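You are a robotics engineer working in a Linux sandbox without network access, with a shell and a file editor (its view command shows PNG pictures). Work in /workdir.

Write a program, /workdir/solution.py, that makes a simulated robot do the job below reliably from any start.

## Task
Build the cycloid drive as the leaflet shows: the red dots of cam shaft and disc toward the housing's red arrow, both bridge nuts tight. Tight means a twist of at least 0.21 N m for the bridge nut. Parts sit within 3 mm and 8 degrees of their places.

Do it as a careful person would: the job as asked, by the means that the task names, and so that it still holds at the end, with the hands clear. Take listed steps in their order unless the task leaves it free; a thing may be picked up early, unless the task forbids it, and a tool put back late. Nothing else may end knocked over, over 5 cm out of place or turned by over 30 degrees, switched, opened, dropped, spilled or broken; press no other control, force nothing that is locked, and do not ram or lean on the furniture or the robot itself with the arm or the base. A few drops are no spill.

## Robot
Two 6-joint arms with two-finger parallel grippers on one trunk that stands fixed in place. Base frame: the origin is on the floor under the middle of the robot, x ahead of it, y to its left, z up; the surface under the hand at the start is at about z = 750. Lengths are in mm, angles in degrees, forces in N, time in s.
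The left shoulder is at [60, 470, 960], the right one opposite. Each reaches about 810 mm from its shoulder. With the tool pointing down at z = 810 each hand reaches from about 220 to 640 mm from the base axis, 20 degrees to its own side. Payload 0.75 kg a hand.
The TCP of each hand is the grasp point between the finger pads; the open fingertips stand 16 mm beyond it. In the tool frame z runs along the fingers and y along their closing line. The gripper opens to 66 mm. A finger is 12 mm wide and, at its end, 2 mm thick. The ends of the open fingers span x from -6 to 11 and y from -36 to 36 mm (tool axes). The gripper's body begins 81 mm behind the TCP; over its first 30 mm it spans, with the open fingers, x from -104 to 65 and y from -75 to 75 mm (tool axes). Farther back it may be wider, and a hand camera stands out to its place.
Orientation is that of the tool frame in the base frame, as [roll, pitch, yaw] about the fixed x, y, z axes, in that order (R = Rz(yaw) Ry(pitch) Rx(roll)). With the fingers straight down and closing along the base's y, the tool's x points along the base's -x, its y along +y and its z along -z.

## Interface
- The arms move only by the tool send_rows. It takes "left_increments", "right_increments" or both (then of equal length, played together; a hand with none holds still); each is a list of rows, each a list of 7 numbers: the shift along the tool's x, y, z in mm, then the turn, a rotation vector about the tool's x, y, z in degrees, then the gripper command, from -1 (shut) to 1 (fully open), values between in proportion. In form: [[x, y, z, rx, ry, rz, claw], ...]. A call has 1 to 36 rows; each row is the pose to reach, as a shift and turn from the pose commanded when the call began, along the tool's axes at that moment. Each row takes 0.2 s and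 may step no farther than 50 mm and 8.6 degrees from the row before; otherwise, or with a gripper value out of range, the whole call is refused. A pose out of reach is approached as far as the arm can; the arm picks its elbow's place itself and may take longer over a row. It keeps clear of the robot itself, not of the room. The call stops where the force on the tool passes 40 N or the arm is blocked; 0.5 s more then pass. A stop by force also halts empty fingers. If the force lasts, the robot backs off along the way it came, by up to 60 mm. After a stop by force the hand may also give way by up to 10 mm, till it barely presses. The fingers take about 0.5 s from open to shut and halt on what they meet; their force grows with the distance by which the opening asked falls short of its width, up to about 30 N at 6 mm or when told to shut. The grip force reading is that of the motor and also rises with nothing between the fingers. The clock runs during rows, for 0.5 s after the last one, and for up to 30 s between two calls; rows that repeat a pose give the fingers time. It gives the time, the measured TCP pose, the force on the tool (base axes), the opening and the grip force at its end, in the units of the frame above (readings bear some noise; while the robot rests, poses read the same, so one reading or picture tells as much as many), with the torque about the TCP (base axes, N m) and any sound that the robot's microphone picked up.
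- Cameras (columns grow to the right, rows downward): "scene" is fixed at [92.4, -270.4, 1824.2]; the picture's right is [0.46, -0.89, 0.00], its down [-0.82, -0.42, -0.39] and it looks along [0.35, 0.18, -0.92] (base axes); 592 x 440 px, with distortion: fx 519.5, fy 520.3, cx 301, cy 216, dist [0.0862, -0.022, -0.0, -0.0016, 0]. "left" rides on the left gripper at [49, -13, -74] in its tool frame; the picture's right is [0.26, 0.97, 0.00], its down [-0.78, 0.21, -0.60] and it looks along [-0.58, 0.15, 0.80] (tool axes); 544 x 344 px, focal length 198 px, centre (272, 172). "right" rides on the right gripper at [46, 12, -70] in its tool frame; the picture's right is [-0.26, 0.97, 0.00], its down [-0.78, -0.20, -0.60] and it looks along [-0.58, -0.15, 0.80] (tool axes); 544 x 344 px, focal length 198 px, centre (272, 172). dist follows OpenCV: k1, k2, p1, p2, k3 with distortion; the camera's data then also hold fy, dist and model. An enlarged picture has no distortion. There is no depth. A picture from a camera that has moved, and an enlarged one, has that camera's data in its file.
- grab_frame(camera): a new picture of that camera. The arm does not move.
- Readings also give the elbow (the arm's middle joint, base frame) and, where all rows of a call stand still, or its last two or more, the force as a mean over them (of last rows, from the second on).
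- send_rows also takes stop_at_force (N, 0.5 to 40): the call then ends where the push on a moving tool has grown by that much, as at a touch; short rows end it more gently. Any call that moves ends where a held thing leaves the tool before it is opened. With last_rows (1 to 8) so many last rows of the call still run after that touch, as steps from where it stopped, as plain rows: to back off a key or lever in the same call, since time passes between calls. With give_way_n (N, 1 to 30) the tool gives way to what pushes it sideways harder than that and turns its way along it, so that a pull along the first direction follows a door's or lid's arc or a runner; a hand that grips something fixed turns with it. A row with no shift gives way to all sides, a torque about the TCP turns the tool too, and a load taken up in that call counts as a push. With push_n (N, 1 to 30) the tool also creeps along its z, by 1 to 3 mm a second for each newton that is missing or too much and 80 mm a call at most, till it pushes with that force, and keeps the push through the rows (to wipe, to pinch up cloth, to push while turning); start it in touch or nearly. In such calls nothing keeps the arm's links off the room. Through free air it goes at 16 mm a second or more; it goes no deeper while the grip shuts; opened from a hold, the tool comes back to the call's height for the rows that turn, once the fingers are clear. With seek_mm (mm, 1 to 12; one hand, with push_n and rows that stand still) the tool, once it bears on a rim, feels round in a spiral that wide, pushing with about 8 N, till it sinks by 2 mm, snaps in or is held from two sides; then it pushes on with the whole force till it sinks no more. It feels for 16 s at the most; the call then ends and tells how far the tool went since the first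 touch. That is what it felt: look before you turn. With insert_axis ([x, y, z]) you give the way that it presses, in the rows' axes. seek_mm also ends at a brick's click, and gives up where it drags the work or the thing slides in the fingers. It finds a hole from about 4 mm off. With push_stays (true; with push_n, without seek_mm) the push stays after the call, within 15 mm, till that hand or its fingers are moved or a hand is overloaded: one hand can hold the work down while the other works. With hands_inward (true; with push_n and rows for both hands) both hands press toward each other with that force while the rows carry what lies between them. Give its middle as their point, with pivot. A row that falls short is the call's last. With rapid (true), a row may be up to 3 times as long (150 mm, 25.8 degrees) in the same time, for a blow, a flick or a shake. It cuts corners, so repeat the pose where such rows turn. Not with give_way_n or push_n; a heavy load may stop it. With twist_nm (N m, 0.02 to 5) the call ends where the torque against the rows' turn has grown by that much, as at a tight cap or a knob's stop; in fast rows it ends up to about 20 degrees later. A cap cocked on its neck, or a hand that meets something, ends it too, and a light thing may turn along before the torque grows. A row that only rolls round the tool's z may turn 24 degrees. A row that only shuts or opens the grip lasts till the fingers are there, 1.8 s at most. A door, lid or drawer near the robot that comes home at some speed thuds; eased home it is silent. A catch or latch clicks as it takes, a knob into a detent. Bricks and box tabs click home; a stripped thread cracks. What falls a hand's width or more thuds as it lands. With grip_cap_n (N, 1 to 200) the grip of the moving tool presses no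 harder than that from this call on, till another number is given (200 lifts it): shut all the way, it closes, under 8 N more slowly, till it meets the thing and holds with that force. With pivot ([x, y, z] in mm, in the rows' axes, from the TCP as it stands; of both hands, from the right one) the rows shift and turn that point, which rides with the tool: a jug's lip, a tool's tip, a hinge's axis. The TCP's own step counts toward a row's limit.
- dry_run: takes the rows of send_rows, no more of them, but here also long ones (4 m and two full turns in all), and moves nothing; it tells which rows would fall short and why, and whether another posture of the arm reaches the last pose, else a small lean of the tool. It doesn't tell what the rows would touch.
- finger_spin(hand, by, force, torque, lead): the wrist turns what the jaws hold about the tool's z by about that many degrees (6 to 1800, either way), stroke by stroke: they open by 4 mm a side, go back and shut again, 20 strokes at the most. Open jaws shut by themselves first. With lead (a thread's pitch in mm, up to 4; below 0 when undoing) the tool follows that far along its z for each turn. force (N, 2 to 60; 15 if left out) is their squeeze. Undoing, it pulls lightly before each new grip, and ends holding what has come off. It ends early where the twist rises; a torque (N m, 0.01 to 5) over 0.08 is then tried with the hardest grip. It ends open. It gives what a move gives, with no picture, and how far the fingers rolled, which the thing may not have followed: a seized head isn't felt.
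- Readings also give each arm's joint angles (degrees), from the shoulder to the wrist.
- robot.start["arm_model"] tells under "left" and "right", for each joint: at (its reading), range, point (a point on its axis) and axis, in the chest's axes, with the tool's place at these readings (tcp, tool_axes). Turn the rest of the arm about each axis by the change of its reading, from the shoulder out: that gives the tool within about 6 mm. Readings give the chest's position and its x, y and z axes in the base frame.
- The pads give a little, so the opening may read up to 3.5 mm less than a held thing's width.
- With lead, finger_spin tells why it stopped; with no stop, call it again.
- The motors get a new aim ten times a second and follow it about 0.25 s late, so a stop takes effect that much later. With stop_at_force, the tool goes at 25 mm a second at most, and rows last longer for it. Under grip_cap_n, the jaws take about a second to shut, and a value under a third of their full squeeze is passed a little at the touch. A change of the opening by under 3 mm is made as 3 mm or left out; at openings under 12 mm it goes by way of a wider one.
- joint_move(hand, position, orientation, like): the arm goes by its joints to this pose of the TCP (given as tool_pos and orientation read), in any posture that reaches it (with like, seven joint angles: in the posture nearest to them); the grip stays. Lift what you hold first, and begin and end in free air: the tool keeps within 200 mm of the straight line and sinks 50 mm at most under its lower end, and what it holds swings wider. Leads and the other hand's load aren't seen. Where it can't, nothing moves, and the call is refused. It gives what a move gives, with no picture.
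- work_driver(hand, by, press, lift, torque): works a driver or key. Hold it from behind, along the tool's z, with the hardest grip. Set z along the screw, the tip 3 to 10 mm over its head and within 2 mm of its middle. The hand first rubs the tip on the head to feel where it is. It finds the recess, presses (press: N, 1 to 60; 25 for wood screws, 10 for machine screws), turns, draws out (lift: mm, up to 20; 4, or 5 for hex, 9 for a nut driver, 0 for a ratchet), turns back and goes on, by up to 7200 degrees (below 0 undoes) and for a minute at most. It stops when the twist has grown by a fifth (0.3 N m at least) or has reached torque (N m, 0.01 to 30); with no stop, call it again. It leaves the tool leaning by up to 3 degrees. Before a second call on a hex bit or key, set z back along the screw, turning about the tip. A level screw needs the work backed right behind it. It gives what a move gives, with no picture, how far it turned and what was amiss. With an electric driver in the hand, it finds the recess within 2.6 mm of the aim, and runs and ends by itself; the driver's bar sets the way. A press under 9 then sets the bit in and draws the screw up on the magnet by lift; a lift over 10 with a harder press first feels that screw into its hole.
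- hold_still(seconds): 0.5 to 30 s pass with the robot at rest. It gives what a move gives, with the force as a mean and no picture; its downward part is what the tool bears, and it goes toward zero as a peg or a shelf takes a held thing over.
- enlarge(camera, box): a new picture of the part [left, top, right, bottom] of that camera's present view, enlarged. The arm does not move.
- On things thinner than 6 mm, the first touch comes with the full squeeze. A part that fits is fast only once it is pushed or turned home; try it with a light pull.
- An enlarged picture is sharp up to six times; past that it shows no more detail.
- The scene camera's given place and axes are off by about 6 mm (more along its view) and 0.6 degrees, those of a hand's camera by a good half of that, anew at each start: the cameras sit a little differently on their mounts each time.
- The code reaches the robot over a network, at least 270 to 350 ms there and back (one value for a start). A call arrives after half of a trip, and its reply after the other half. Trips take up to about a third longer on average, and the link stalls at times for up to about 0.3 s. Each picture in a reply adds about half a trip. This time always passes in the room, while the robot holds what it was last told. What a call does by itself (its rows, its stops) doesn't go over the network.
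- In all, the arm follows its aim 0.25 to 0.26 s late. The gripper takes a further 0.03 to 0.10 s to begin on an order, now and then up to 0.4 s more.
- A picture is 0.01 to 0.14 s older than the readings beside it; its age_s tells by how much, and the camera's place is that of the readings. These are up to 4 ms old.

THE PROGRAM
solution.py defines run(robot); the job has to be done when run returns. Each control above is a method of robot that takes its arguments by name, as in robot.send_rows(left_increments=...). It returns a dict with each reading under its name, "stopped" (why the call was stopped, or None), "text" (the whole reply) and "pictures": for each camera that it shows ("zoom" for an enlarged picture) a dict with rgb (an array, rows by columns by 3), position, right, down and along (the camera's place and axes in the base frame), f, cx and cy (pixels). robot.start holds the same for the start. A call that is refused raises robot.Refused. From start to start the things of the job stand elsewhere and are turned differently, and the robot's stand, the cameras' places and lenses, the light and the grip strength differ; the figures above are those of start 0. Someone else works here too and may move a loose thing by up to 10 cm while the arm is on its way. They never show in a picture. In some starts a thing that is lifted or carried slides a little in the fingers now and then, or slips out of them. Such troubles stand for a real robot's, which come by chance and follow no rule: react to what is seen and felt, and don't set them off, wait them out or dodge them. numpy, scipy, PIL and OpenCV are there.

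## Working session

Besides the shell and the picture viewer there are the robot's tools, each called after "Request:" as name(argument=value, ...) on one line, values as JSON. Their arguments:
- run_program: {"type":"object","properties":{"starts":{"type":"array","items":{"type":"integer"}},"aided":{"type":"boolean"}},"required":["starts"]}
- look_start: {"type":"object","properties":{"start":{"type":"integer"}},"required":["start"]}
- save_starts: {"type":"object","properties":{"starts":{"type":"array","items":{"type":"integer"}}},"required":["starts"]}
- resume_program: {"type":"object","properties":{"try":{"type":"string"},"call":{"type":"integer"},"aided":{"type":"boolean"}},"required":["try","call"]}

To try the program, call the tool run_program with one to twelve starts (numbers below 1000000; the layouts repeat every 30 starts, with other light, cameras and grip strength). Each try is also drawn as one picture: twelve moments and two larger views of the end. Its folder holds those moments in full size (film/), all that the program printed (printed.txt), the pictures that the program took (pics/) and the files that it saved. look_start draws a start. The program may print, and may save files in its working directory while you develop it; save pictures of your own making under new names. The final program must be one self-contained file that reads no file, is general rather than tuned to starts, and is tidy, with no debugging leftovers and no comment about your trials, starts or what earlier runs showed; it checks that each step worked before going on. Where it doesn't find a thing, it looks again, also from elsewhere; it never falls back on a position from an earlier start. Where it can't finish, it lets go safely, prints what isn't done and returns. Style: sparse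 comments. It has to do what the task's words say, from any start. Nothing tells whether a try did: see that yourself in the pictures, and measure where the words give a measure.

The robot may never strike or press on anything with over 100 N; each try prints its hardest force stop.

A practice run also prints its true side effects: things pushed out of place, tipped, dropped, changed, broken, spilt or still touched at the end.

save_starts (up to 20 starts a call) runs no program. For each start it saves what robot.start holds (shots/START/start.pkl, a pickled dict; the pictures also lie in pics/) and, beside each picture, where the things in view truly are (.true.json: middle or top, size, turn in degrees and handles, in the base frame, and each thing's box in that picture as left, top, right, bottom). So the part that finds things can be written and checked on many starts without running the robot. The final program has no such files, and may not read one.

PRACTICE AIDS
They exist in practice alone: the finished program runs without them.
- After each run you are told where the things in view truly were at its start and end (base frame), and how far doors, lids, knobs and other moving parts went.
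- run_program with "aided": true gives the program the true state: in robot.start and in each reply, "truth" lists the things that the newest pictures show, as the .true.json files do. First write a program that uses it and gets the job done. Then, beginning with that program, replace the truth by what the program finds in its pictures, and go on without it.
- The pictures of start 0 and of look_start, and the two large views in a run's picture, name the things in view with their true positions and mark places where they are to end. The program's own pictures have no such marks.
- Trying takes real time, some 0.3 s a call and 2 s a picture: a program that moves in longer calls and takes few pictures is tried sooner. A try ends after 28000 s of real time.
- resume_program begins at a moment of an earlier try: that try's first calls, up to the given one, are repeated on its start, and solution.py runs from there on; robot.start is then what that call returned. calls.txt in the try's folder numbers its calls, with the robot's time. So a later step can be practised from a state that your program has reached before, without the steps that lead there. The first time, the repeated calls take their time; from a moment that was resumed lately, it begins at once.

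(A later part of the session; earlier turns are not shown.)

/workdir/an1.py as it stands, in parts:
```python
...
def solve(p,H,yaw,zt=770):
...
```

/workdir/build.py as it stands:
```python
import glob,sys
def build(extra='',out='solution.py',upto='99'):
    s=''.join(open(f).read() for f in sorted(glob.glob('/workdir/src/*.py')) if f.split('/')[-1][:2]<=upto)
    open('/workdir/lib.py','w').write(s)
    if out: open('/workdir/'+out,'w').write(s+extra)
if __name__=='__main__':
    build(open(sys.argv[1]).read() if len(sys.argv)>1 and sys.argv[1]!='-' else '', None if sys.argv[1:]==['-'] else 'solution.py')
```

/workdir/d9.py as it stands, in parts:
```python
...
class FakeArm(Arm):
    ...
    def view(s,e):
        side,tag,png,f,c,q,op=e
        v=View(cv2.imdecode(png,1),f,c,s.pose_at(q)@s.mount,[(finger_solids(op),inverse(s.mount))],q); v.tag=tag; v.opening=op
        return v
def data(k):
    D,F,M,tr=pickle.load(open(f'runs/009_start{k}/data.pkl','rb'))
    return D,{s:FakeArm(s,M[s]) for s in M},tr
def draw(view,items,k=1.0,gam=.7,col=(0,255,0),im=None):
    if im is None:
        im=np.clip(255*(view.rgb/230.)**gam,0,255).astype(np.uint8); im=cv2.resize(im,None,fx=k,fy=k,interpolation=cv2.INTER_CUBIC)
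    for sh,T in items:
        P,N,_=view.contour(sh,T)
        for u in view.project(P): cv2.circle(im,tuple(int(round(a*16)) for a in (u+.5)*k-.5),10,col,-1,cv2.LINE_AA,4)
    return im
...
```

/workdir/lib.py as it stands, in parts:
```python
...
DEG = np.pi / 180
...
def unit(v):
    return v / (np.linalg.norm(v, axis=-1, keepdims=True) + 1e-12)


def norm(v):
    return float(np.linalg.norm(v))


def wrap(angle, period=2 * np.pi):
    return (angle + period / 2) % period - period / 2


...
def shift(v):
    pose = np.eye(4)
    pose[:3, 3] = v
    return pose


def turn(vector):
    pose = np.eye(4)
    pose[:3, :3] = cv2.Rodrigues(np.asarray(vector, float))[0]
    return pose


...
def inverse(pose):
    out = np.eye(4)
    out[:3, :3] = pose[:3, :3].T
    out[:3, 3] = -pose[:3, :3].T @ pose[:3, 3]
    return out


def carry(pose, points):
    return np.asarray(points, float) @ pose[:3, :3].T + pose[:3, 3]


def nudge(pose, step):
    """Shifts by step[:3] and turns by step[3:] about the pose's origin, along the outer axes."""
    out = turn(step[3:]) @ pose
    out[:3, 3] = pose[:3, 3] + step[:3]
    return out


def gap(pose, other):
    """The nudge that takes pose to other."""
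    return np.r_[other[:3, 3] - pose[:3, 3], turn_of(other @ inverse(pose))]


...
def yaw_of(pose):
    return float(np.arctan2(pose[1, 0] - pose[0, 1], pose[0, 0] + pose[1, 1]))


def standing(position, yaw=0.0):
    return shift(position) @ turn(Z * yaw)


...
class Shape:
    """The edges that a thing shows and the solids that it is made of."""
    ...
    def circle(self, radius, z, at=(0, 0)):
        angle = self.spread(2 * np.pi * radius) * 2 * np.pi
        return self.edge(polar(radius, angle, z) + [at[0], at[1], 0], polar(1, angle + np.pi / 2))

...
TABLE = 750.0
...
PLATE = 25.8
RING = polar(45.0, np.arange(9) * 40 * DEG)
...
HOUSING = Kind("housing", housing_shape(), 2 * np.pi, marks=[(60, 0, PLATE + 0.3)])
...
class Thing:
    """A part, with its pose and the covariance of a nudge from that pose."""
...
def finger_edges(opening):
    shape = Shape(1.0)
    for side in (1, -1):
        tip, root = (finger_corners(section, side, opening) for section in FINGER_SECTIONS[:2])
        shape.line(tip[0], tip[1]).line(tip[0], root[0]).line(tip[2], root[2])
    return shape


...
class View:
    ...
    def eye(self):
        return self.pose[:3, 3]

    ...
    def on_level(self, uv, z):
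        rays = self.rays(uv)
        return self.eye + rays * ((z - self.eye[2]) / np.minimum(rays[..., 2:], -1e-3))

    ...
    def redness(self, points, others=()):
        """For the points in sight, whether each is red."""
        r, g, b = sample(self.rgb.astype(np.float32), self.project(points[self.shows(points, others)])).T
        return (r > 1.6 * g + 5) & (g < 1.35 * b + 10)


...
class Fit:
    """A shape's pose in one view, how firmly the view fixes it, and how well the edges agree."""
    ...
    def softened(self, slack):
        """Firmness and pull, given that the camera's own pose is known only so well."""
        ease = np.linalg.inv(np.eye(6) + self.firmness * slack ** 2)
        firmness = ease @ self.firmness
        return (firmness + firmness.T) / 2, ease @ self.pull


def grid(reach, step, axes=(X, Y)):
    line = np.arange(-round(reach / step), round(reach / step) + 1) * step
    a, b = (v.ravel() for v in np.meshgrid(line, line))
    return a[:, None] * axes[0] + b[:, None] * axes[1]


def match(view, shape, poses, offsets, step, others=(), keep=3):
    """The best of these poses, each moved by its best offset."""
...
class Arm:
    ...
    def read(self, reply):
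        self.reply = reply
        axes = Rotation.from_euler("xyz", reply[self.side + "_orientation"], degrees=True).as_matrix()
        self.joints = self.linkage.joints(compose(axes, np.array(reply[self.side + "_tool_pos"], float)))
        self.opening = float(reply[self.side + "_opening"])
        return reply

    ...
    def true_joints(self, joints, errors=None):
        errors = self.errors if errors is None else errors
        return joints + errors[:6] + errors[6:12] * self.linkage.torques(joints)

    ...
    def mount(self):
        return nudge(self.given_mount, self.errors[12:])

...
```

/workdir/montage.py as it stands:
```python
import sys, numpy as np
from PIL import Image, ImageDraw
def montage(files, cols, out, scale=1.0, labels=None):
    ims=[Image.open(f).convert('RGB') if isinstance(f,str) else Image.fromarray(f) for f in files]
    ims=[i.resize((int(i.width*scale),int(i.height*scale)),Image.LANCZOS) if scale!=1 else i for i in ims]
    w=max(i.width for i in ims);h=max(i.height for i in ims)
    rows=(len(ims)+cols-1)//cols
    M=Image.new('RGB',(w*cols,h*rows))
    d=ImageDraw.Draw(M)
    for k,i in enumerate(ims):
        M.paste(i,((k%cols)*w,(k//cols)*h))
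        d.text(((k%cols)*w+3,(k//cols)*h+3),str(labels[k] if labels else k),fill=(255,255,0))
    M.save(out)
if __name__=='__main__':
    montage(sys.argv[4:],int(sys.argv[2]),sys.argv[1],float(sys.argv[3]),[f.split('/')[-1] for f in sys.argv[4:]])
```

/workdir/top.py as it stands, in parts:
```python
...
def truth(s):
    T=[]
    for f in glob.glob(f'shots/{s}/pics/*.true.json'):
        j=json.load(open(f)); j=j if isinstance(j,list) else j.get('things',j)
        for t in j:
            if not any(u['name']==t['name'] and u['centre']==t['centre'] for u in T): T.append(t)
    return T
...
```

View /workdir/v/a.png

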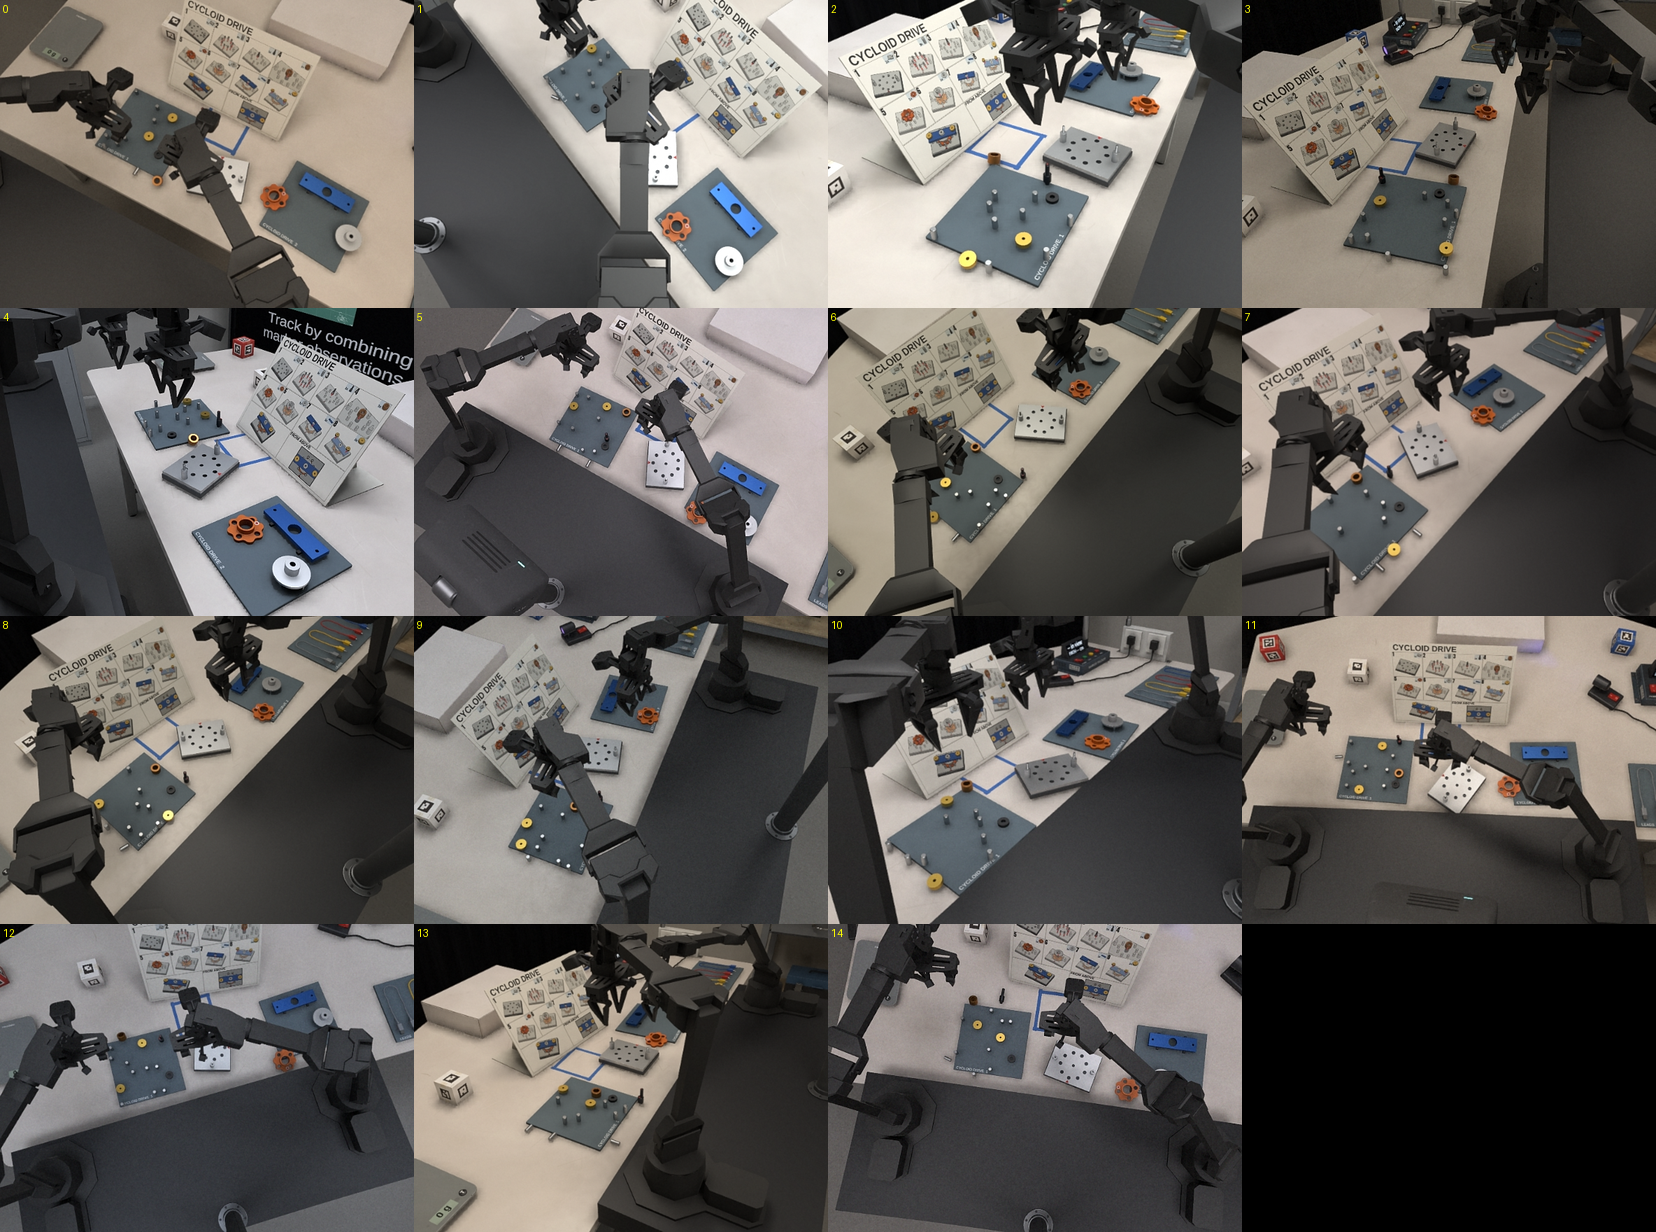

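```bash
cd /workdir && cat > src/45_survey.py <<'EOF'


# ---------------------------------------------------------------- learning where the arms truly are

def loose(place, angle):
    """The firmness of a pose that is known to about so many mm and radians."""
    return np.diag(np.r_[np.ones(3) * place, np.ones(3) * angle] ** -2.0)


class Sighting:
    """What one view says about the pose of a fixed thing, or of the fingers, before the lens."""

    def __init__(self, arm, fit, thing, slack):
        self.arm, self.joints, self.thing = arm, fit.view.joints, thing
        firmness, pull = fit.softened(np.repeat(slack, 3))
        values, vectors = np.linalg.eigh(firmness)
        root = np.sqrt(np.maximum(values, 1e-6))
        self.weights = root[:, None] * vectors.T @ np.kron(np.eye(2), fit.view.pose[:3, :3])
        self.bias = vectors.T @ pull / root
        self.seen = inverse(fit.view.pose) @ fit.pose


ARM_DOUBT = np.r_[np.full(6, 2.0 * DEG), np.full(6, 0.15 * DEG), np.full(3, 4.0), np.full(3, 1.0 * DEG)]
ARM_USUAL = np.r_[np.zeros(6), np.array([0, 0.1, 0.2, 0.3, 0.2, 0]) * DEG, np.zeros(6)]


def adjust(sightings):
    """Sets the arms' errors and the places of the sighted things so that all sightings agree."""
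    arms = list(dict.fromkeys(s.arm for s in sightings))
    things = list(dict.fromkeys(s.thing for s in sightings if s.thing))
    weights, bias, seen, joints = (np.array([getattr(s, name) for s in sightings])
                                   for name in ("weights", "bias", "seen", "joints"))
    owner = np.array([arms.index(s.arm) for s in sightings])
    target = np.array([things.index(s.thing) if s.thing else -1 for s in sightings])

    def unpack(x):
        errors = ARM_USUAL + x[:18 * len(arms)].reshape(-1, 18) * ARM_DOUBT
        moves = x[18 * len(arms):].reshape(-1, 3) * [30, 30, 0.1]
        return errors, [nudge(t.pose, np.r_[m[:2], 0, 0, 0, m[2]]) for t, m in zip(things, moves)]

    def misses(x):
        errors, poses = unpack(x)
        local = np.array(poses + [np.eye(4)])[target]
        for k, arm in enumerate(arms):
            fixed = (owner == k) & (target >= 0)
            local[fixed] = np.linalg.solve(arm.linkage.pose(arm.true_joints(joints[fixed], errors[k])), local[fixed])
            local[owner == k] = inverse(nudge(arm.given_mount, errors[k, 12:])) @ local[owner == k]
        turns = Rotation.from_matrix(local[:, :3, :3] @ seen[:, :3, :3].transpose(0, 2, 1)).as_rotvec()
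        return (weights @ np.c_[local[:, :3, 3] - seen[:, :3, 3], turns][..., None])[..., 0] - bias

    x = np.r_[np.concatenate([(arm.errors - ARM_USUAL) / ARM_DOUBT for arm in arms]), np.zeros(3 * len(things))]
    trust = np.ones((len(sightings), 1))
    for _ in range(5):
        now = misses(x)
        slopes = np.array([((misses(x + 1e-4 * e) - now) * trust).ravel() for e in np.eye(len(x))]).T * 1e4
        x -= np.linalg.solve(slopes.T @ slopes + np.eye(len(x)), slopes.T @ (now * trust).ravel() + x)
        trust = (1 + (misses(x) ** 2).sum(1, keepdims=True) / 25) ** -0.5
    errors, poses = unpack(x)
    for arm, row in zip(arms, errors):
        arm.errors = row
    for thing, pose in zip(things, poses):
        thing.pose = pose
    return misses(x)


def sight_fingers(arm, view, opening):
    edges, prior = finger_edges(opening), view.pose @ inverse(arm.mount)
    view.screens = []
    starts = [prior @ shift(unit(arm.mount[:3, 3]) * depth) for depth in (-8, -4, 0, 4, 8)]
    found = match(view, edges, starts, grid(12, 0.8, view.pose[:3, :2].T), 0.8)
    fits = [Fit(view, edges, pose, prior, loose(5, 1.2 * DEG)) for _, pose in found]
    return max(fits, key=lambda fit: fit.score, default=None)


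def ring_of_holes():
    shape = Shape(3.0).circle(5.17, PLATE)
    for hole in RING:
        shape.circle(6.17, PLATE, hole)
    return shape


def search_housing(view, point, reach):
    """The housing's fit in a view whose own pose may be far off."""
    ring, fits = ring_of_holes(), []
    starts = [standing([point[0], point[1], TABLE + dz], yaw) for yaw in np.arange(0, 40, 5) * DEG for dz in (-12, 12)]
    for _, pose in match(view, ring, starts, grid(reach, 3.0), 3.0, keep=2):
        pose = Fit(view, ring, pose, pose, loose(15, 5 * DEG), spans=(4, 2.5, 1.5)).pose
        for yaw in np.arange(9) * 40 * DEG:
            start = pose @ turn(Z * yaw)
            if view.redness(carry(start, HOUSING.marks)).any():
                fits.append(Fit(view, HOUSING.shape, start, start, loose(15, 5 * DEG)))
    return max(fits, key=lambda fit: fit.score, default=None)
EOF
python3 build.py - && cat > c1.py <<'EOF'
from d9 import *
import time,sys
ims=[]
for k in range(12):
    D,A,tr=data(k); T={t['name']:t for t in tr}; Ht=T['drive housing']
    for s in ('right','left'):
        a=A[s]; t0=time.time(); S=[]; out=[]
        for e in D:
            if e[0]==s and e[1]=='fingers':
                v=a.view(e); f=sight_fingers(a,v,v.opening); M=inverse(f.pose)@v.pose
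                out.append((round(f.score,2),gap(a.given_mount,M)/np.r_[1,1,1,DEG,DEG,DEG]))
                if v.opening<50: ims.append(draw(v,[(finger_edges(v.opening),f.pose)],.75*544/v.rgb.shape[1]))
        print(k,s,*[f'{x} {y}' for x,y in out],round(time.time()-t0,1))
montage(ims,4,'v/a.png')
EOF
python3 c1.py
```

```text
0 right 0.93 [10.26  5.15 -8.49 -0.64 -0.05  0.57] 0.82 [ 8.74 -1.02 -1.82 -1.39 -0.22 -1.49] 0.1
0 left 0.9 [ 3.08 -1.95 -0.53 -0.21 -0.19  0.05] 0.92 [ 3.   -2.04  0.22 -0.35 -0.3   0.13] 0.1
1 right 0.93 [ 4.59  0.06 -2.28  0.53 -0.36  0.74] 0.93 [ 4.68 -0.06 -1.91  0.54 -0.47  0.61] 0.1
1 left 0.94 [ 6.79 -3.5  -5.64  0.22 -0.27 -0.36] 0.96 [ 6.86 -3.51 -5.23  0.14 -0.36 -0.25] 0.1
2 right 0.95 [ 4.25  5.54 -5.73 -0.21  0.07  0.27] 0.94 [ 3.99  5.52 -4.43 -0.07 -0.05  0.19] 0.1
2 left 0.93 [ 3.22 -1.45 -3.09 -0.24  0.15 -0.38] 0.96 [ 2.92 -1.41 -1.86 -0.34  0.06 -0.31] 0.1
3 right 0.91 [-1.05  1.13  0.31  0.03 -0.21  0.45] 0.88 [-1.13  1.48  0.9   0.26 -0.26  0.45] 0.1
3 left 0.93 [-2.12 -0.01 -2.12 -0.26 -0.16 -0.23] 0.93 [-2.   -0.09 -1.52 -0.36 -0.33 -0.17] 0.1
4 right 0.92 [ 4.72 -1.92  0.66  0.45 -0.07  0.65] 0.93 [ 4.89 -2.02  1.12  0.48 -0.23  0.49] 0.1
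4 left 0.94 [-0.04  0.07 -0.9  -0.13 -0.28 -0.42] 0.95 [ 0.1  -0.08 -0.48 -0.25 -0.43 -0.37] 0.1
5 right 0.92 [-0.15  1.96  1.17  0.17 -0.55  0.37] 0.95 [-0.    1.82  1.71  0.16 -0.73  0.25] 0.1
5 left 0.91 [-1.04 -1.17  1.48 -0.44 -0.58 -0.03] 0.93 [-0.91 -1.07  2.01 -0.46 -0.75  0.08] 0.1
6 right 0.91 [ 2.36 -3.83  2.1   0.28 -0.55  0.2 ] 0.9 [ 2.62 -3.74  2.21  0.37 -0.69  0.11] 0.1
6 left 0.92 [ 2.29  2.03  2.53 -0.16 -0.26 -0.38] 0.93 [ 2.61  2.09  2.58 -0.16 -0.44 -0.26] 0.1
7 right 0.92 [-2.3  -1.3   4.68  0.28 -0.1   0.25] 0.91 [-2.16 -1.18  5.06  0.38 -0.26  0.18] 0.1
7 left 0.93 [-4.01  1.56  7.44 -0.18 -0.09 -0.2 ] 0.94 [-3.65  1.31  7.98 -0.35 -0.45 -0.2 ] 0.1
8 right 0.9 [ 5.1   0.19 -1.98  0.31 -0.08  0.73] 0.87 [ 5.1   0.29 -1.47  0.42 -0.18  0.66] 0.1
8 left 0.9 [-0.12 -0.81  5.59 -0.3  -0.23 -0.63] 0.93 [ 0.07 -0.86  6.21 -0.4  -0.49 -0.56] 0.1
9 right 0.94 [ 0.69  2.07  2.72  0.12 -0.33  0.66] 0.93 [ 0.92  1.89  3.14  0.1  -0.53  0.51] 0.1
9 left 0.93 [-1.2  -0.16 -1.13 -0.48 -0.14 -0.17] 0.9 [-1.07 -0.21 -0.78 -0.56 -0.25 -0.07] 0.1
10 right 0.94 [-0.35  0.67 -0.59  0.56 -0.33  0.57] 0.91 [-0.29  0.66  0.04  0.62 -0.47  0.48] 0.1
10 left 0.91 [ 1.03 -0.79  2.35 -0.   -0.18 -0.55] 0.91 [ 1.08 -0.52  3.    0.05 -0.35 -0.39] 0.1
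11 right 0.91 [-0.06 -0.84 -1.69  0.37  0.26  0.27] 0.93 [-0.08 -0.87 -0.88  0.43  0.11  0.18] 0.1
11 left 0.94 [ 3.3  -0.06 -8.23 -0.69 -0.09 -0.58] 0.96 [ 3.28  0.15 -7.53 -0.69 -0.2  -0.43] 0.1
```

View /workdir/v/a.png

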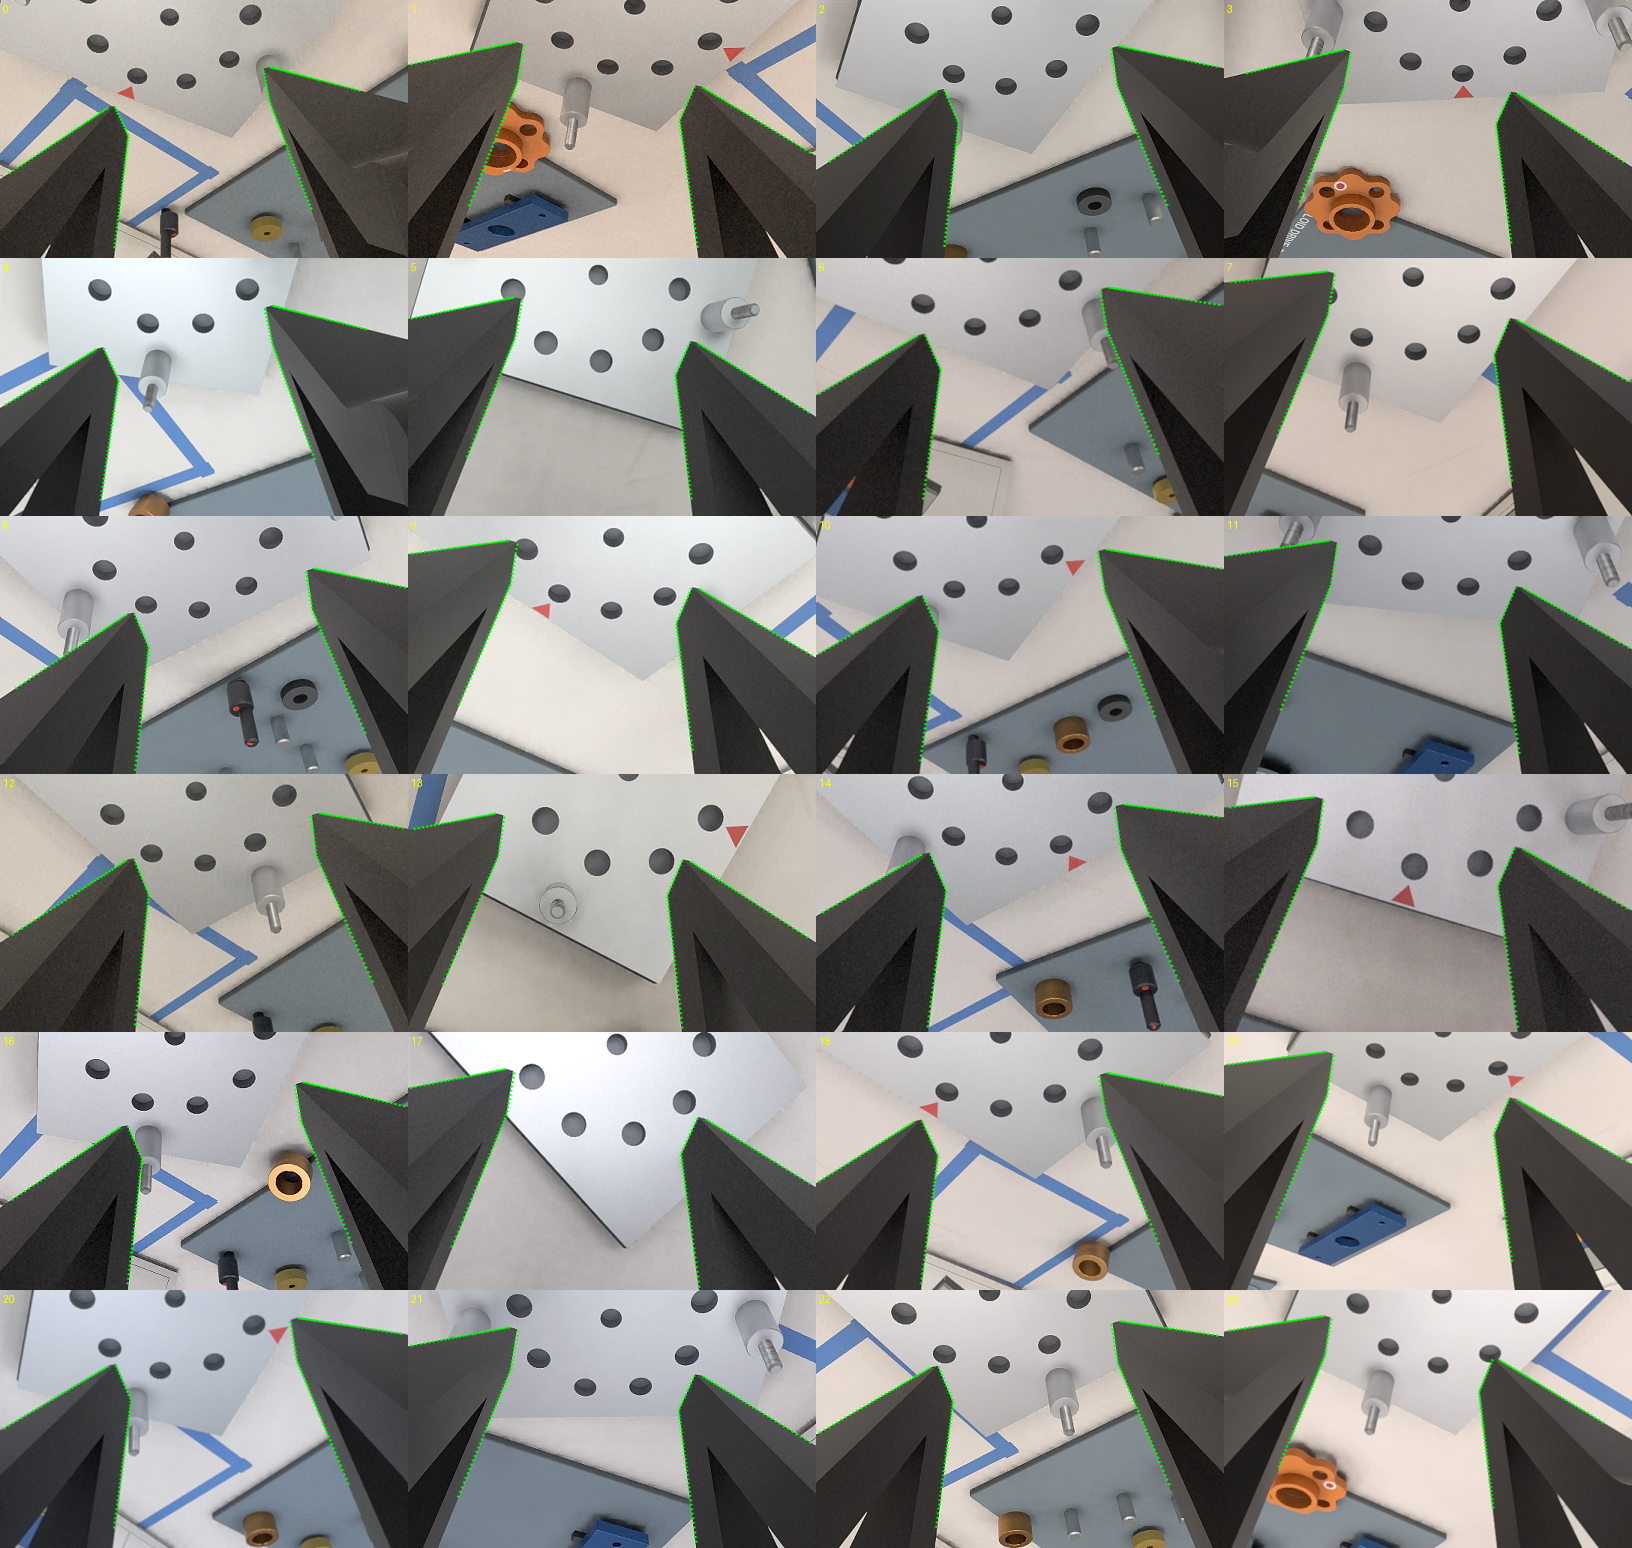

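```bash
cd /workdir && python3 - <<'EOF'
import re
s=open('src/45_survey.py').read()
s=s.replace("for depth in (-8, -4, 0, 4, 8)]","for depth in range(-12, 13, 4)]").replace("grid(12, 0.8, view.pose[:3, :2].T), 0.8)","grid(18, 0.8, view.pose[:3, :2].T), 0.8)")
open('src/45_survey.py','w').write(s)
EOF
python3 build.py - && cat > c2.py <<'EOF'
from d9 import *
import time,sys
CAL={}
for k in range(12):
    D,A,tr=data(k); T={t['name']:t for t in tr}; Ht=T['drive housing']; S=[]; H=None; t0=time.time(); log=[]
    for s in ('right','left'):
        a=A[s]; a.errors=ARM_USUAL.copy()
        for e in D:
            if e[0]==s and e[1]=='fingers':
                v=a.view(e); f=sight_fingers(a,v,v.opening); S.append(Sighting(a,f,None,(.3,.2*DEG)))
        adjust(S)
        for e in D:
            if e[0]==s and e[1] in('find','housing'):
                v=a.view(e)
                n=sum(x.arm is a and x.thing is not None for x in S)
                if H is None: f=search_housing(v,v.on_level(v.size/2,776),130)
                else: f=search_housing(v,H.pose[:3,3],60 if n<3 else 24)
                log.append(f'{f.score:.2f}' if f else '--')
                if f and f.score>.55 and f.share>.4:
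                    if H is None: H=Thing(HOUSING,standing([*f.pose[:2,3],750],yaw_of(f.pose)))
                    S.append(Sighting(a,f,H,(.5,.15*DEG))); r=adjust(S)
    print(k,' '.join(log),round(time.time()-t0,1))
    print('   H',H.pose[:2,3]-Ht['centre'][:2],round(wrap(yaw_of(H.pose)-(Ht['yaw']-90)*DEG)/DEG,1),'rms',np.sqrt((r**2).mean()).round(2),'max',np.linalg.norm(r,axis=1).max().round(1))
    for s in A: print('   ',A[s].errors[:12]/DEG,A[s].errors[12:15],A[s].errors[15:]/DEG)
    CAL[k]=({s:A[s].errors for s in A},H.pose)
pickle.dump(CAL,open('cal9.pkl','wb'))
EOF
python3 c2.py
```

```text
0 0.75 0.78 0.86 0.81 0.84 0.86 0.87 0.88 0.86 0.81 0.86 0.92 0.82 0.89 0.87 0.87 0.87 0.87 0.83 0.85 0.88 0.87 3.5
   H [ 2.26 -1.62] 0.2 rms 0.61 max 2.7
    [ 0.35 -0.11 -0.63 -1.31 -0.49  4.    0.    0.01  0.16  0.22  0.18 -0.  ] [ 2.43 -1.54 -0.34] [ 0.02 -0.09  0.2 ]
    [ 0.02 -0.06 -0.16 -0.09 -0.5  -1.51  0.    0.    0.04  0.35  0.14 -0.  ] [ 9.82  4.41 -8.09] [-0.7  -0.08  0.41]
1 0.84 0.88 0.89 -- 0.92 0.90 0.91 0.91 0.87 0.90 0.85 0.91 0.90 0.83 0.90 0.85 0.87 0.86 0.86 0.90 0.90 0.85 3.5
   H [ 3.48 -3.74] -0.5 rms 0.62 max 2.3
    [-0.57 -0.01 -0.44 -0.18 -1.8   1.86  0.    0.01  0.02  0.31  0.22 -0.  ] [ 6.34 -2.95 -5.66] [ 0.43 -0.17 -0.2 ]
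    [-0.72  0.32 -0.89  0.47  0.63 -0.81  0.   -0.02  0.18  0.24  0.2   0.  ] [ 4.41 -0.81 -2.1 ] [ 0.33 -0.25  0.57]
2 0.84 -- 0.87 -- 0.87 0.84 0.87 0.87 0.80 0.86 0.88 0.89 0.90 0.87 0.86 0.85 0.86 0.83 0.85 0.87 0.86 0.87 3.4
   H [6.37 1.47] 0.4 rms 0.48 max 2.4
    [ 0.43 -0.15 -0.54 -0.34 -1.27 -0.41  0.    0.01  0.21  0.28  0.19 -0.  ] [ 3.06 -0.96 -2.66] [-0.03  0.21 -0.26]
    [ 0.54  0.39 -0.76 -0.76 -2.13 -3.23  0.   -0.02  0.15  0.21  0.19 -0.  ] [ 4.15  5.3  -5.03] [-0.29  0.12  0.14]
3 0.68 0.72 0.81 0.79 0.75 0.88 0.83 0.83 0.82 0.78 0.81 0.87 0.78 0.86 0.85 0.86 0.89 0.90 0.83 -- 0.89 0.91 3.2
   H [-0.66  6.85] 0.4 rms 0.73 max 3.5
    [ 0.01  0.8  -0.89  2.93  2.39  0.37  0.   -0.02  0.16  0.34  0.33  0.  ] [-2.09  0.16 -2.18] [-0.07 -0.   -0.13]
    [ 0.37  0.23 -0.58  1.17 -1.5   5.06  0.   -0.01  0.07  0.23  0.23  0.  ] [-1.17  0.76  0.28] [-0.1   0.    0.39]
4 0.79 0.84 0.84 0.88 0.88 0.87 0.95 0.96 0.86 0.89 0.84 0.89 0.87 0.87 0.91 0.85 0.88 0.87 0.88 0.83 0.89 0.85 3.4
   H [-4.48  1.88] 0.3 rms 1.06 max 5.0
    [-0.24 -0.24 -0.06  0.58  1.38  0.27  0.    0.01  0.12  0.28  0.18  0.  ] [-0.46  0.44 -0.72] [-0.08 -0.26 -0.36]
    [-0.81  0.04 -0.67  3.06  2.    0.05  0.   -0.03  0.11  0.25  0.03  0.  ] [ 4.53 -2.63  0.89] [ 0.01 -0.18  0.42]
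5 0.76 0.76 -- 0.83 0.84 0.83 0.87 0.87 0.80 0.85 0.78 0.84 0.83 0.84 0.90 0.84 0.88 0.87 0.83 0.80 0.88 0.85 3.2
   H [2.22 0.21] 0.3 rms 0.71 max 2.6
    [ 0.27 -0.01 -0.63 -1.11 -0.29  3.18  0.   -0.01  0.14  0.28  0.16 -0.  ] [-1.77 -0.65  1.56] [-0.27 -0.43  0.1 ]
    [-1.45 -0.19 -0.4   3.72 -0.06 -4.34  0.   -0.    0.17  0.2   0.15  0.  ] [-0.63  1.28  1.32] [-0.1  -0.53  0.2 ]
6 0.73 0.77 0.81 0.82 0.85 0.83 0.86 0.87 0.84 0.83 0.85 0.94 0.85 0.90 0.90 0.89 0.89 0.86 0.88 0.84 0.87 0.91 5.0
   H [-2.78 -1.86] -0.2 rms 0.69 max 4.0
    [-1.04  1.15 -0.96  2.29  0.    1.54  0.   -0.07  0.18  0.22  0.17  0.  ] [2.09 2.53 2.47] [ 0.01 -0.28 -0.25]
    [-0.2   0.21 -0.5   0.2   1.65 -0.67  0.   -0.02  0.1   0.23  0.08 -0.  ] [ 2.05 -4.53  2.06] [-0.13 -0.58  0.01]
7 0.81 0.79 0.87 -- 0.85 0.83 0.97 0.83 0.84 0.87 -- 0.87 0.81 0.86 -- -- 0.84 0.76 0.84 0.78 0.77 0.81 3.0
   H [-1.96 -0.54] 0.5 rms 0.67 max 3.1
    [-1.94  0.51 -1.2   4.31 -0.46 -5.13  0.   -0.    0.16  0.35  0.21 -0.  ] [-4.29  1.69  7.35] [-0.06  0.08 -0.19]
    [ 1.02  0.48 -0.51 -2.54  0.46  1.01  0.   -0.02  0.1   0.26  0.1  -0.  ] [-2.93 -1.82  4.62] [0.05 0.09 0.15]
8 0.85 0.82 0.85 -- 0.84 0.82 0.92 0.92 0.87 0.85 0.88 0.89 0.87 0.88 0.88 0.88 0.88 0.88 -- 0.88 0.87 0.87 3.4
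   H [0.8 2.2] 0.2 rms 0.42 max 2.1
    [-0.25 -0.43 -0.36  1.39 -0.13 -0.15  0.    0.03  0.19  0.31  0.2   0.  ] [-0.35 -0.62  5.55] [-0.16 -0.04 -0.53]
    [-0.47 -0.17 -0.33  1.87 -1.05 -5.5   0.    0.01  0.16  0.2   0.22  0.  ] [ 5.03 -0.15 -1.92] [0.17 0.13 0.57]
9 -- 0.84 0.84 -- 0.85 0.87 0.90 0.90 0.88 0.85 0.83 0.95 0.83 0.84 0.84 0.85 0.82 0.77 0.78 0.85 0.83 0.80 3.4
   H [ 0.51 -0.96] -0.1 rms 0.64 max 2.3
    [-0.07  0.47 -0.72  0.07 -0.09  0.56  0.   -0.02  0.14  0.28  0.16  0.  ] [-1.16 -0.07 -0.96] [-0.42 -0.19 -0.09]
    [ 0.99  0.38 -0.89 -2.49 -0.58  2.6   0.   -0.01  0.19  0.27  0.18 -0.  ] [0.53 1.49 2.71] [-0.01 -0.18  0.53]
10 0.74 0.80 0.83 0.81 0.84 0.78 0.83 0.87 0.76 0.82 0.79 0.85 0.82 0.88 0.90 0.88 0.87 0.89 0.86 0.91 0.88 0.90 3.2
   H [-3.67  2.01] -0.3 rms 0.64 max 2.4
    [ 0.09  0.37 -0.79  0.93  2.22  3.54  0.   -0.02  0.19  0.32  0.18  0.  ] [ 0.63 -0.32  2.32] [ 0.34 -0.03 -0.35]
    [-1.14 -0.45 -0.29  3.79  0.92  0.41  0.    0.02  0.12  0.18  0.17 -0.  ] [-0.3  -0.14 -0.31] [ 0.36 -0.18  0.43]
11 0.87 0.87 -- -- 0.88 0.85 0.87 0.97 0.89 0.87 0.87 0.94 0.90 0.85 0.86 0.87 0.87 0.76 0.83 0.84 0.91 0.86 3.2
   H [ 2.59 -0.23] 0.2 rms 0.7 max 2.2
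    [ 1.54 -0.21 -0.46 -3.5   0.11 -0.07  0.    0.    0.2   0.27  0.21  0.  ] [ 3.2   0.66 -8.13] [-0.4   0.12 -0.4 ]
    [-0.65 -0.03 -0.6   1.79 -0.32 -1.75  0.   -0.02  0.15  0.35  0.11  0.  ] [-0.14 -1.6  -1.4 ] [0.02 0.38 0.1 ]
```

```bash
cd /workdir && python3 - <<'EOF'
from top import truth
import collections
C=collections.defaultdict(collections.Counter)
for s in range(30):
    for t in truth(s):
        C[t['name']][(int(t['tilt']),int(t['centre'][2]))]+=1
for n in C: print(n,sorted(C[n].items()))
for s in range(30):
    T=truth(s); g=lambda n:[tuple(map(int,t['centre'][:2]))+((t['tilt'],) if t['tilt'] else ()) for t in T if t['name']==n]
    print(s,'H',g('drive housing'),[int(t['yaw']-90) for t in T if t['name']=='drive housing'],'S',g('cam shaft'),'Bu',g('bronze bush'),'N',g('bridge nut'),'D',g('lobed disc'),'F',g('output flange'),'Br',g('bridge plate'))
EOF
```

```text
drive housing [((0, 786), 30)]
ring pin [((0, 763), 33), ((0, 771), 207), ((90, 756), 28)]
cam shaft [((0, 778), 9), ((0, 786), 14), ((90, 759), 5)]
bronze bush [((0, 768), 15), ((18, 764), 1), ((19, 764), 2), ((20, 764), 2), ((21, 764), 6), ((26, 765), 1), ((28, 765), 2), ((30, 765), 1)]
lobed disc [((0, 768), 19), ((8, 766), 2), ((9, 766), 5), ((10, 767), 2), ((11, 767), 1), ((11, 768), 1)]
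output flange [((0, 779), 30)]
bridge plate [((0, 770), 30)]
bridge nut [((0, 765), 27), ((10, 759), 5), ((11, 759), 1)]
leaflet [((0, 883), 1)]
0 H [(417, -135)] [15] S [(582, 11)] Bu [(321, 23, 21)] N [(432, 121)] D [(440, -310, 11)] F [(426, -539)] Br [(524, -442)]
1 H [(319, -23)] [-58] S [(468, 79, 90)] Bu [(491, 169)] N [(472, 299)] D [(338, -241, 10)] F [(357, -431)] Br [(478, -385)]
2 H [(388, -171)] [-38] S [(502, 301, 90)] Bu [(526, 14, 21)] N [(459, 241)] D [(312, -361)] F [(362, -512)] Br [(472, -423)]
3 H [(467, -8)] [-169] S [(335, 125)] Bu [(576, 366, 21)] N [(542, 277)] D [(402, -207, 8)] F [(421, -442)] Br [(536, -341)]
4 H [(380, -1)] [-97] S [(426, 124)] Bu [(571, 108, 21)] N [(394, 293)] D [(319, -276, 9)] F [(406, -425)] Br [(517, -351)]
5 H [(384, 6)] [-243] S [] Bu [(439, 219)] N [(417, 419, 11), (496, 251)] D [(331, -206)] F [(392, -329)] Br [(522, -255)]
6 H [(476, -89)] [-191] S [(606, 111)] Bu [(421, 58, 20)] N [(386, 277)] D [(385, -296, 10)] F [(439, -404)] Br [(580, -403)]
7 H [(355, -151)] [83] S [(389, 31)] Bu [(460, 14)] N [(448, 153)] D [(275, -383)] F [(331, -495)] Br [(463, -448)]
8 H [(462, -126)] [-62] S [(601, 60)] Bu [(493, 13, 28)] N [(562, 241)] D [(468, -363)] F [(488, -507)] Br [(559, -415)]
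9 H [(479, -132)] [-3] S [(488, 81)] Bu [(608, 58, 20)] N [(591, 306)] D [(385, -322)] F [(442, -468)] Br [(562, -435)]
10 H [(345, -104)] [-244] S [(323, 123)] Bu [(447, 114)] N [(373, 294)] D [(251, -278)] F [(289, -431)] Br [(431, -355)]
11 H [(339, -74)] [-181] S [(247, 88)] Bu [(461, 124)] N [(428, 306)] D [(333, -297)] F [(314, -454)] Br [(431, -419)]
12 H [(366, -131)] [-58] S [(291, 58)] Bu [(474, 77)] N [(416, 319, 10), (462, 223)] D [(343, -333)] F [(375, -497)] Br [(484, -408)]
13 H [(359, -134)] [-162] S [(500, 132, 90)] Bu [(465, 208)] N [(362, 131)] D [(327, -307, 9)] F [(282, -531)] Br [(420, -440)]
14 H [(417, -82)] [-117] S [(440, 56)] Bu [(499, 127)] N [(271, 210, 10)] D [(372, -308)] F [(363, -413)] Br [(463, -431)]
15 H [(394, -103)] [-230] S [(439, 55)] Bu [(369, 59, 21)] N [(470, 227)] D [(376, -330)] F [(365, -499)] Br [(483, -404)]
16 H [(402, -99)] [-38] S [(333, 57)] Bu [(434, 95)] N [(470, 293)] D [(318, -335)] F [(372, -455)] Br [(467, -425)]
17 H [(361, -68)] [-174] S [(241, 81)] Bu [(433, 72)] N [(279, 215)] D [(258, -317)] F [(343, -460)] Br [(419, -403)]
18 H [(408, -87)] [-75] S [(324, 73)] Bu [(387, 124)] N [(481, 294)] D [(300, -320)] F [(371, -453)] Br [(457, -362)]
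19 H [(363, -18)] [-33] S [(288, 192)] Bu [(452, 231)] N [(440, 380)] D [(357, -230)] F [(375, -383)] Br [(474, -285)]
20 H [(318, -152)] [-30] S [] Bu [(459, 28)] N [(288, 269, 10), (453, 100)] D [(307, -379)] F [(325, -497)] Br [(430, -421)]
21 H [(297, -68)] [-198] S [(315, 134)] Bu [(381, 113, 30)] N [(395, 369, 10)] D [(308, -237)] F [(288, -422)] Br [(435, -326)]
22 H [(292, -39)] [56] S [(450, 175)] Bu [(328, 166)] N [(264, 296)] D [(301, -219, 9)] F [(295, -416)] Br [(431, -348)]
23 H [(405, -15)] [-218] S [(317, 220)] Bu [(317, 313, 19)] N [(441, 420, 10)] D [(337, -214)] F [(385, -335)] Br [(510, -299)]
24 H [(346, -97)] [-107] S [(426, 72)] Bu [(477, 208, 28)] N [(292, 254)] D [(229, -336, 9)] F [(340, -515)] Br [(429, -439)]
25 H [(387, 4)] [-245] S [(532, 269)] Bu [(399, 156, 18)] N [(337, 336)] D [(303, -184, 11)] F [(381, -393)] Br [(460, -293)]
26 H [(398, -10)] [-91] S [(266, 185)] Bu [(399, 219)] N [(389, 271)] D [(359, -157, 8)] F [(345, -366)] Br [(489, -283)]
27 H [(322, -118)] [-90] S [(552, 32, 90)] Bu [(533, 192, 19)] N [(379, 100)] D [(396, -341)] F [(332, -544)] Br [(480, -462)]
28 H [(298, -51)] [-194] S [(516, 231, 90)] Bu [(482, 329, 21)] N [(395, 299)] D [(243, -244, 9)] F [(292, -350)] Br [(426, -378)]
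29 H [(375, -87)] [-108] S [(511, 108)] Bu [(528, 253, 26)] N [(483, 300)] D [(349, -256)] F [(336, -414)] Br [(471, -342)]
```

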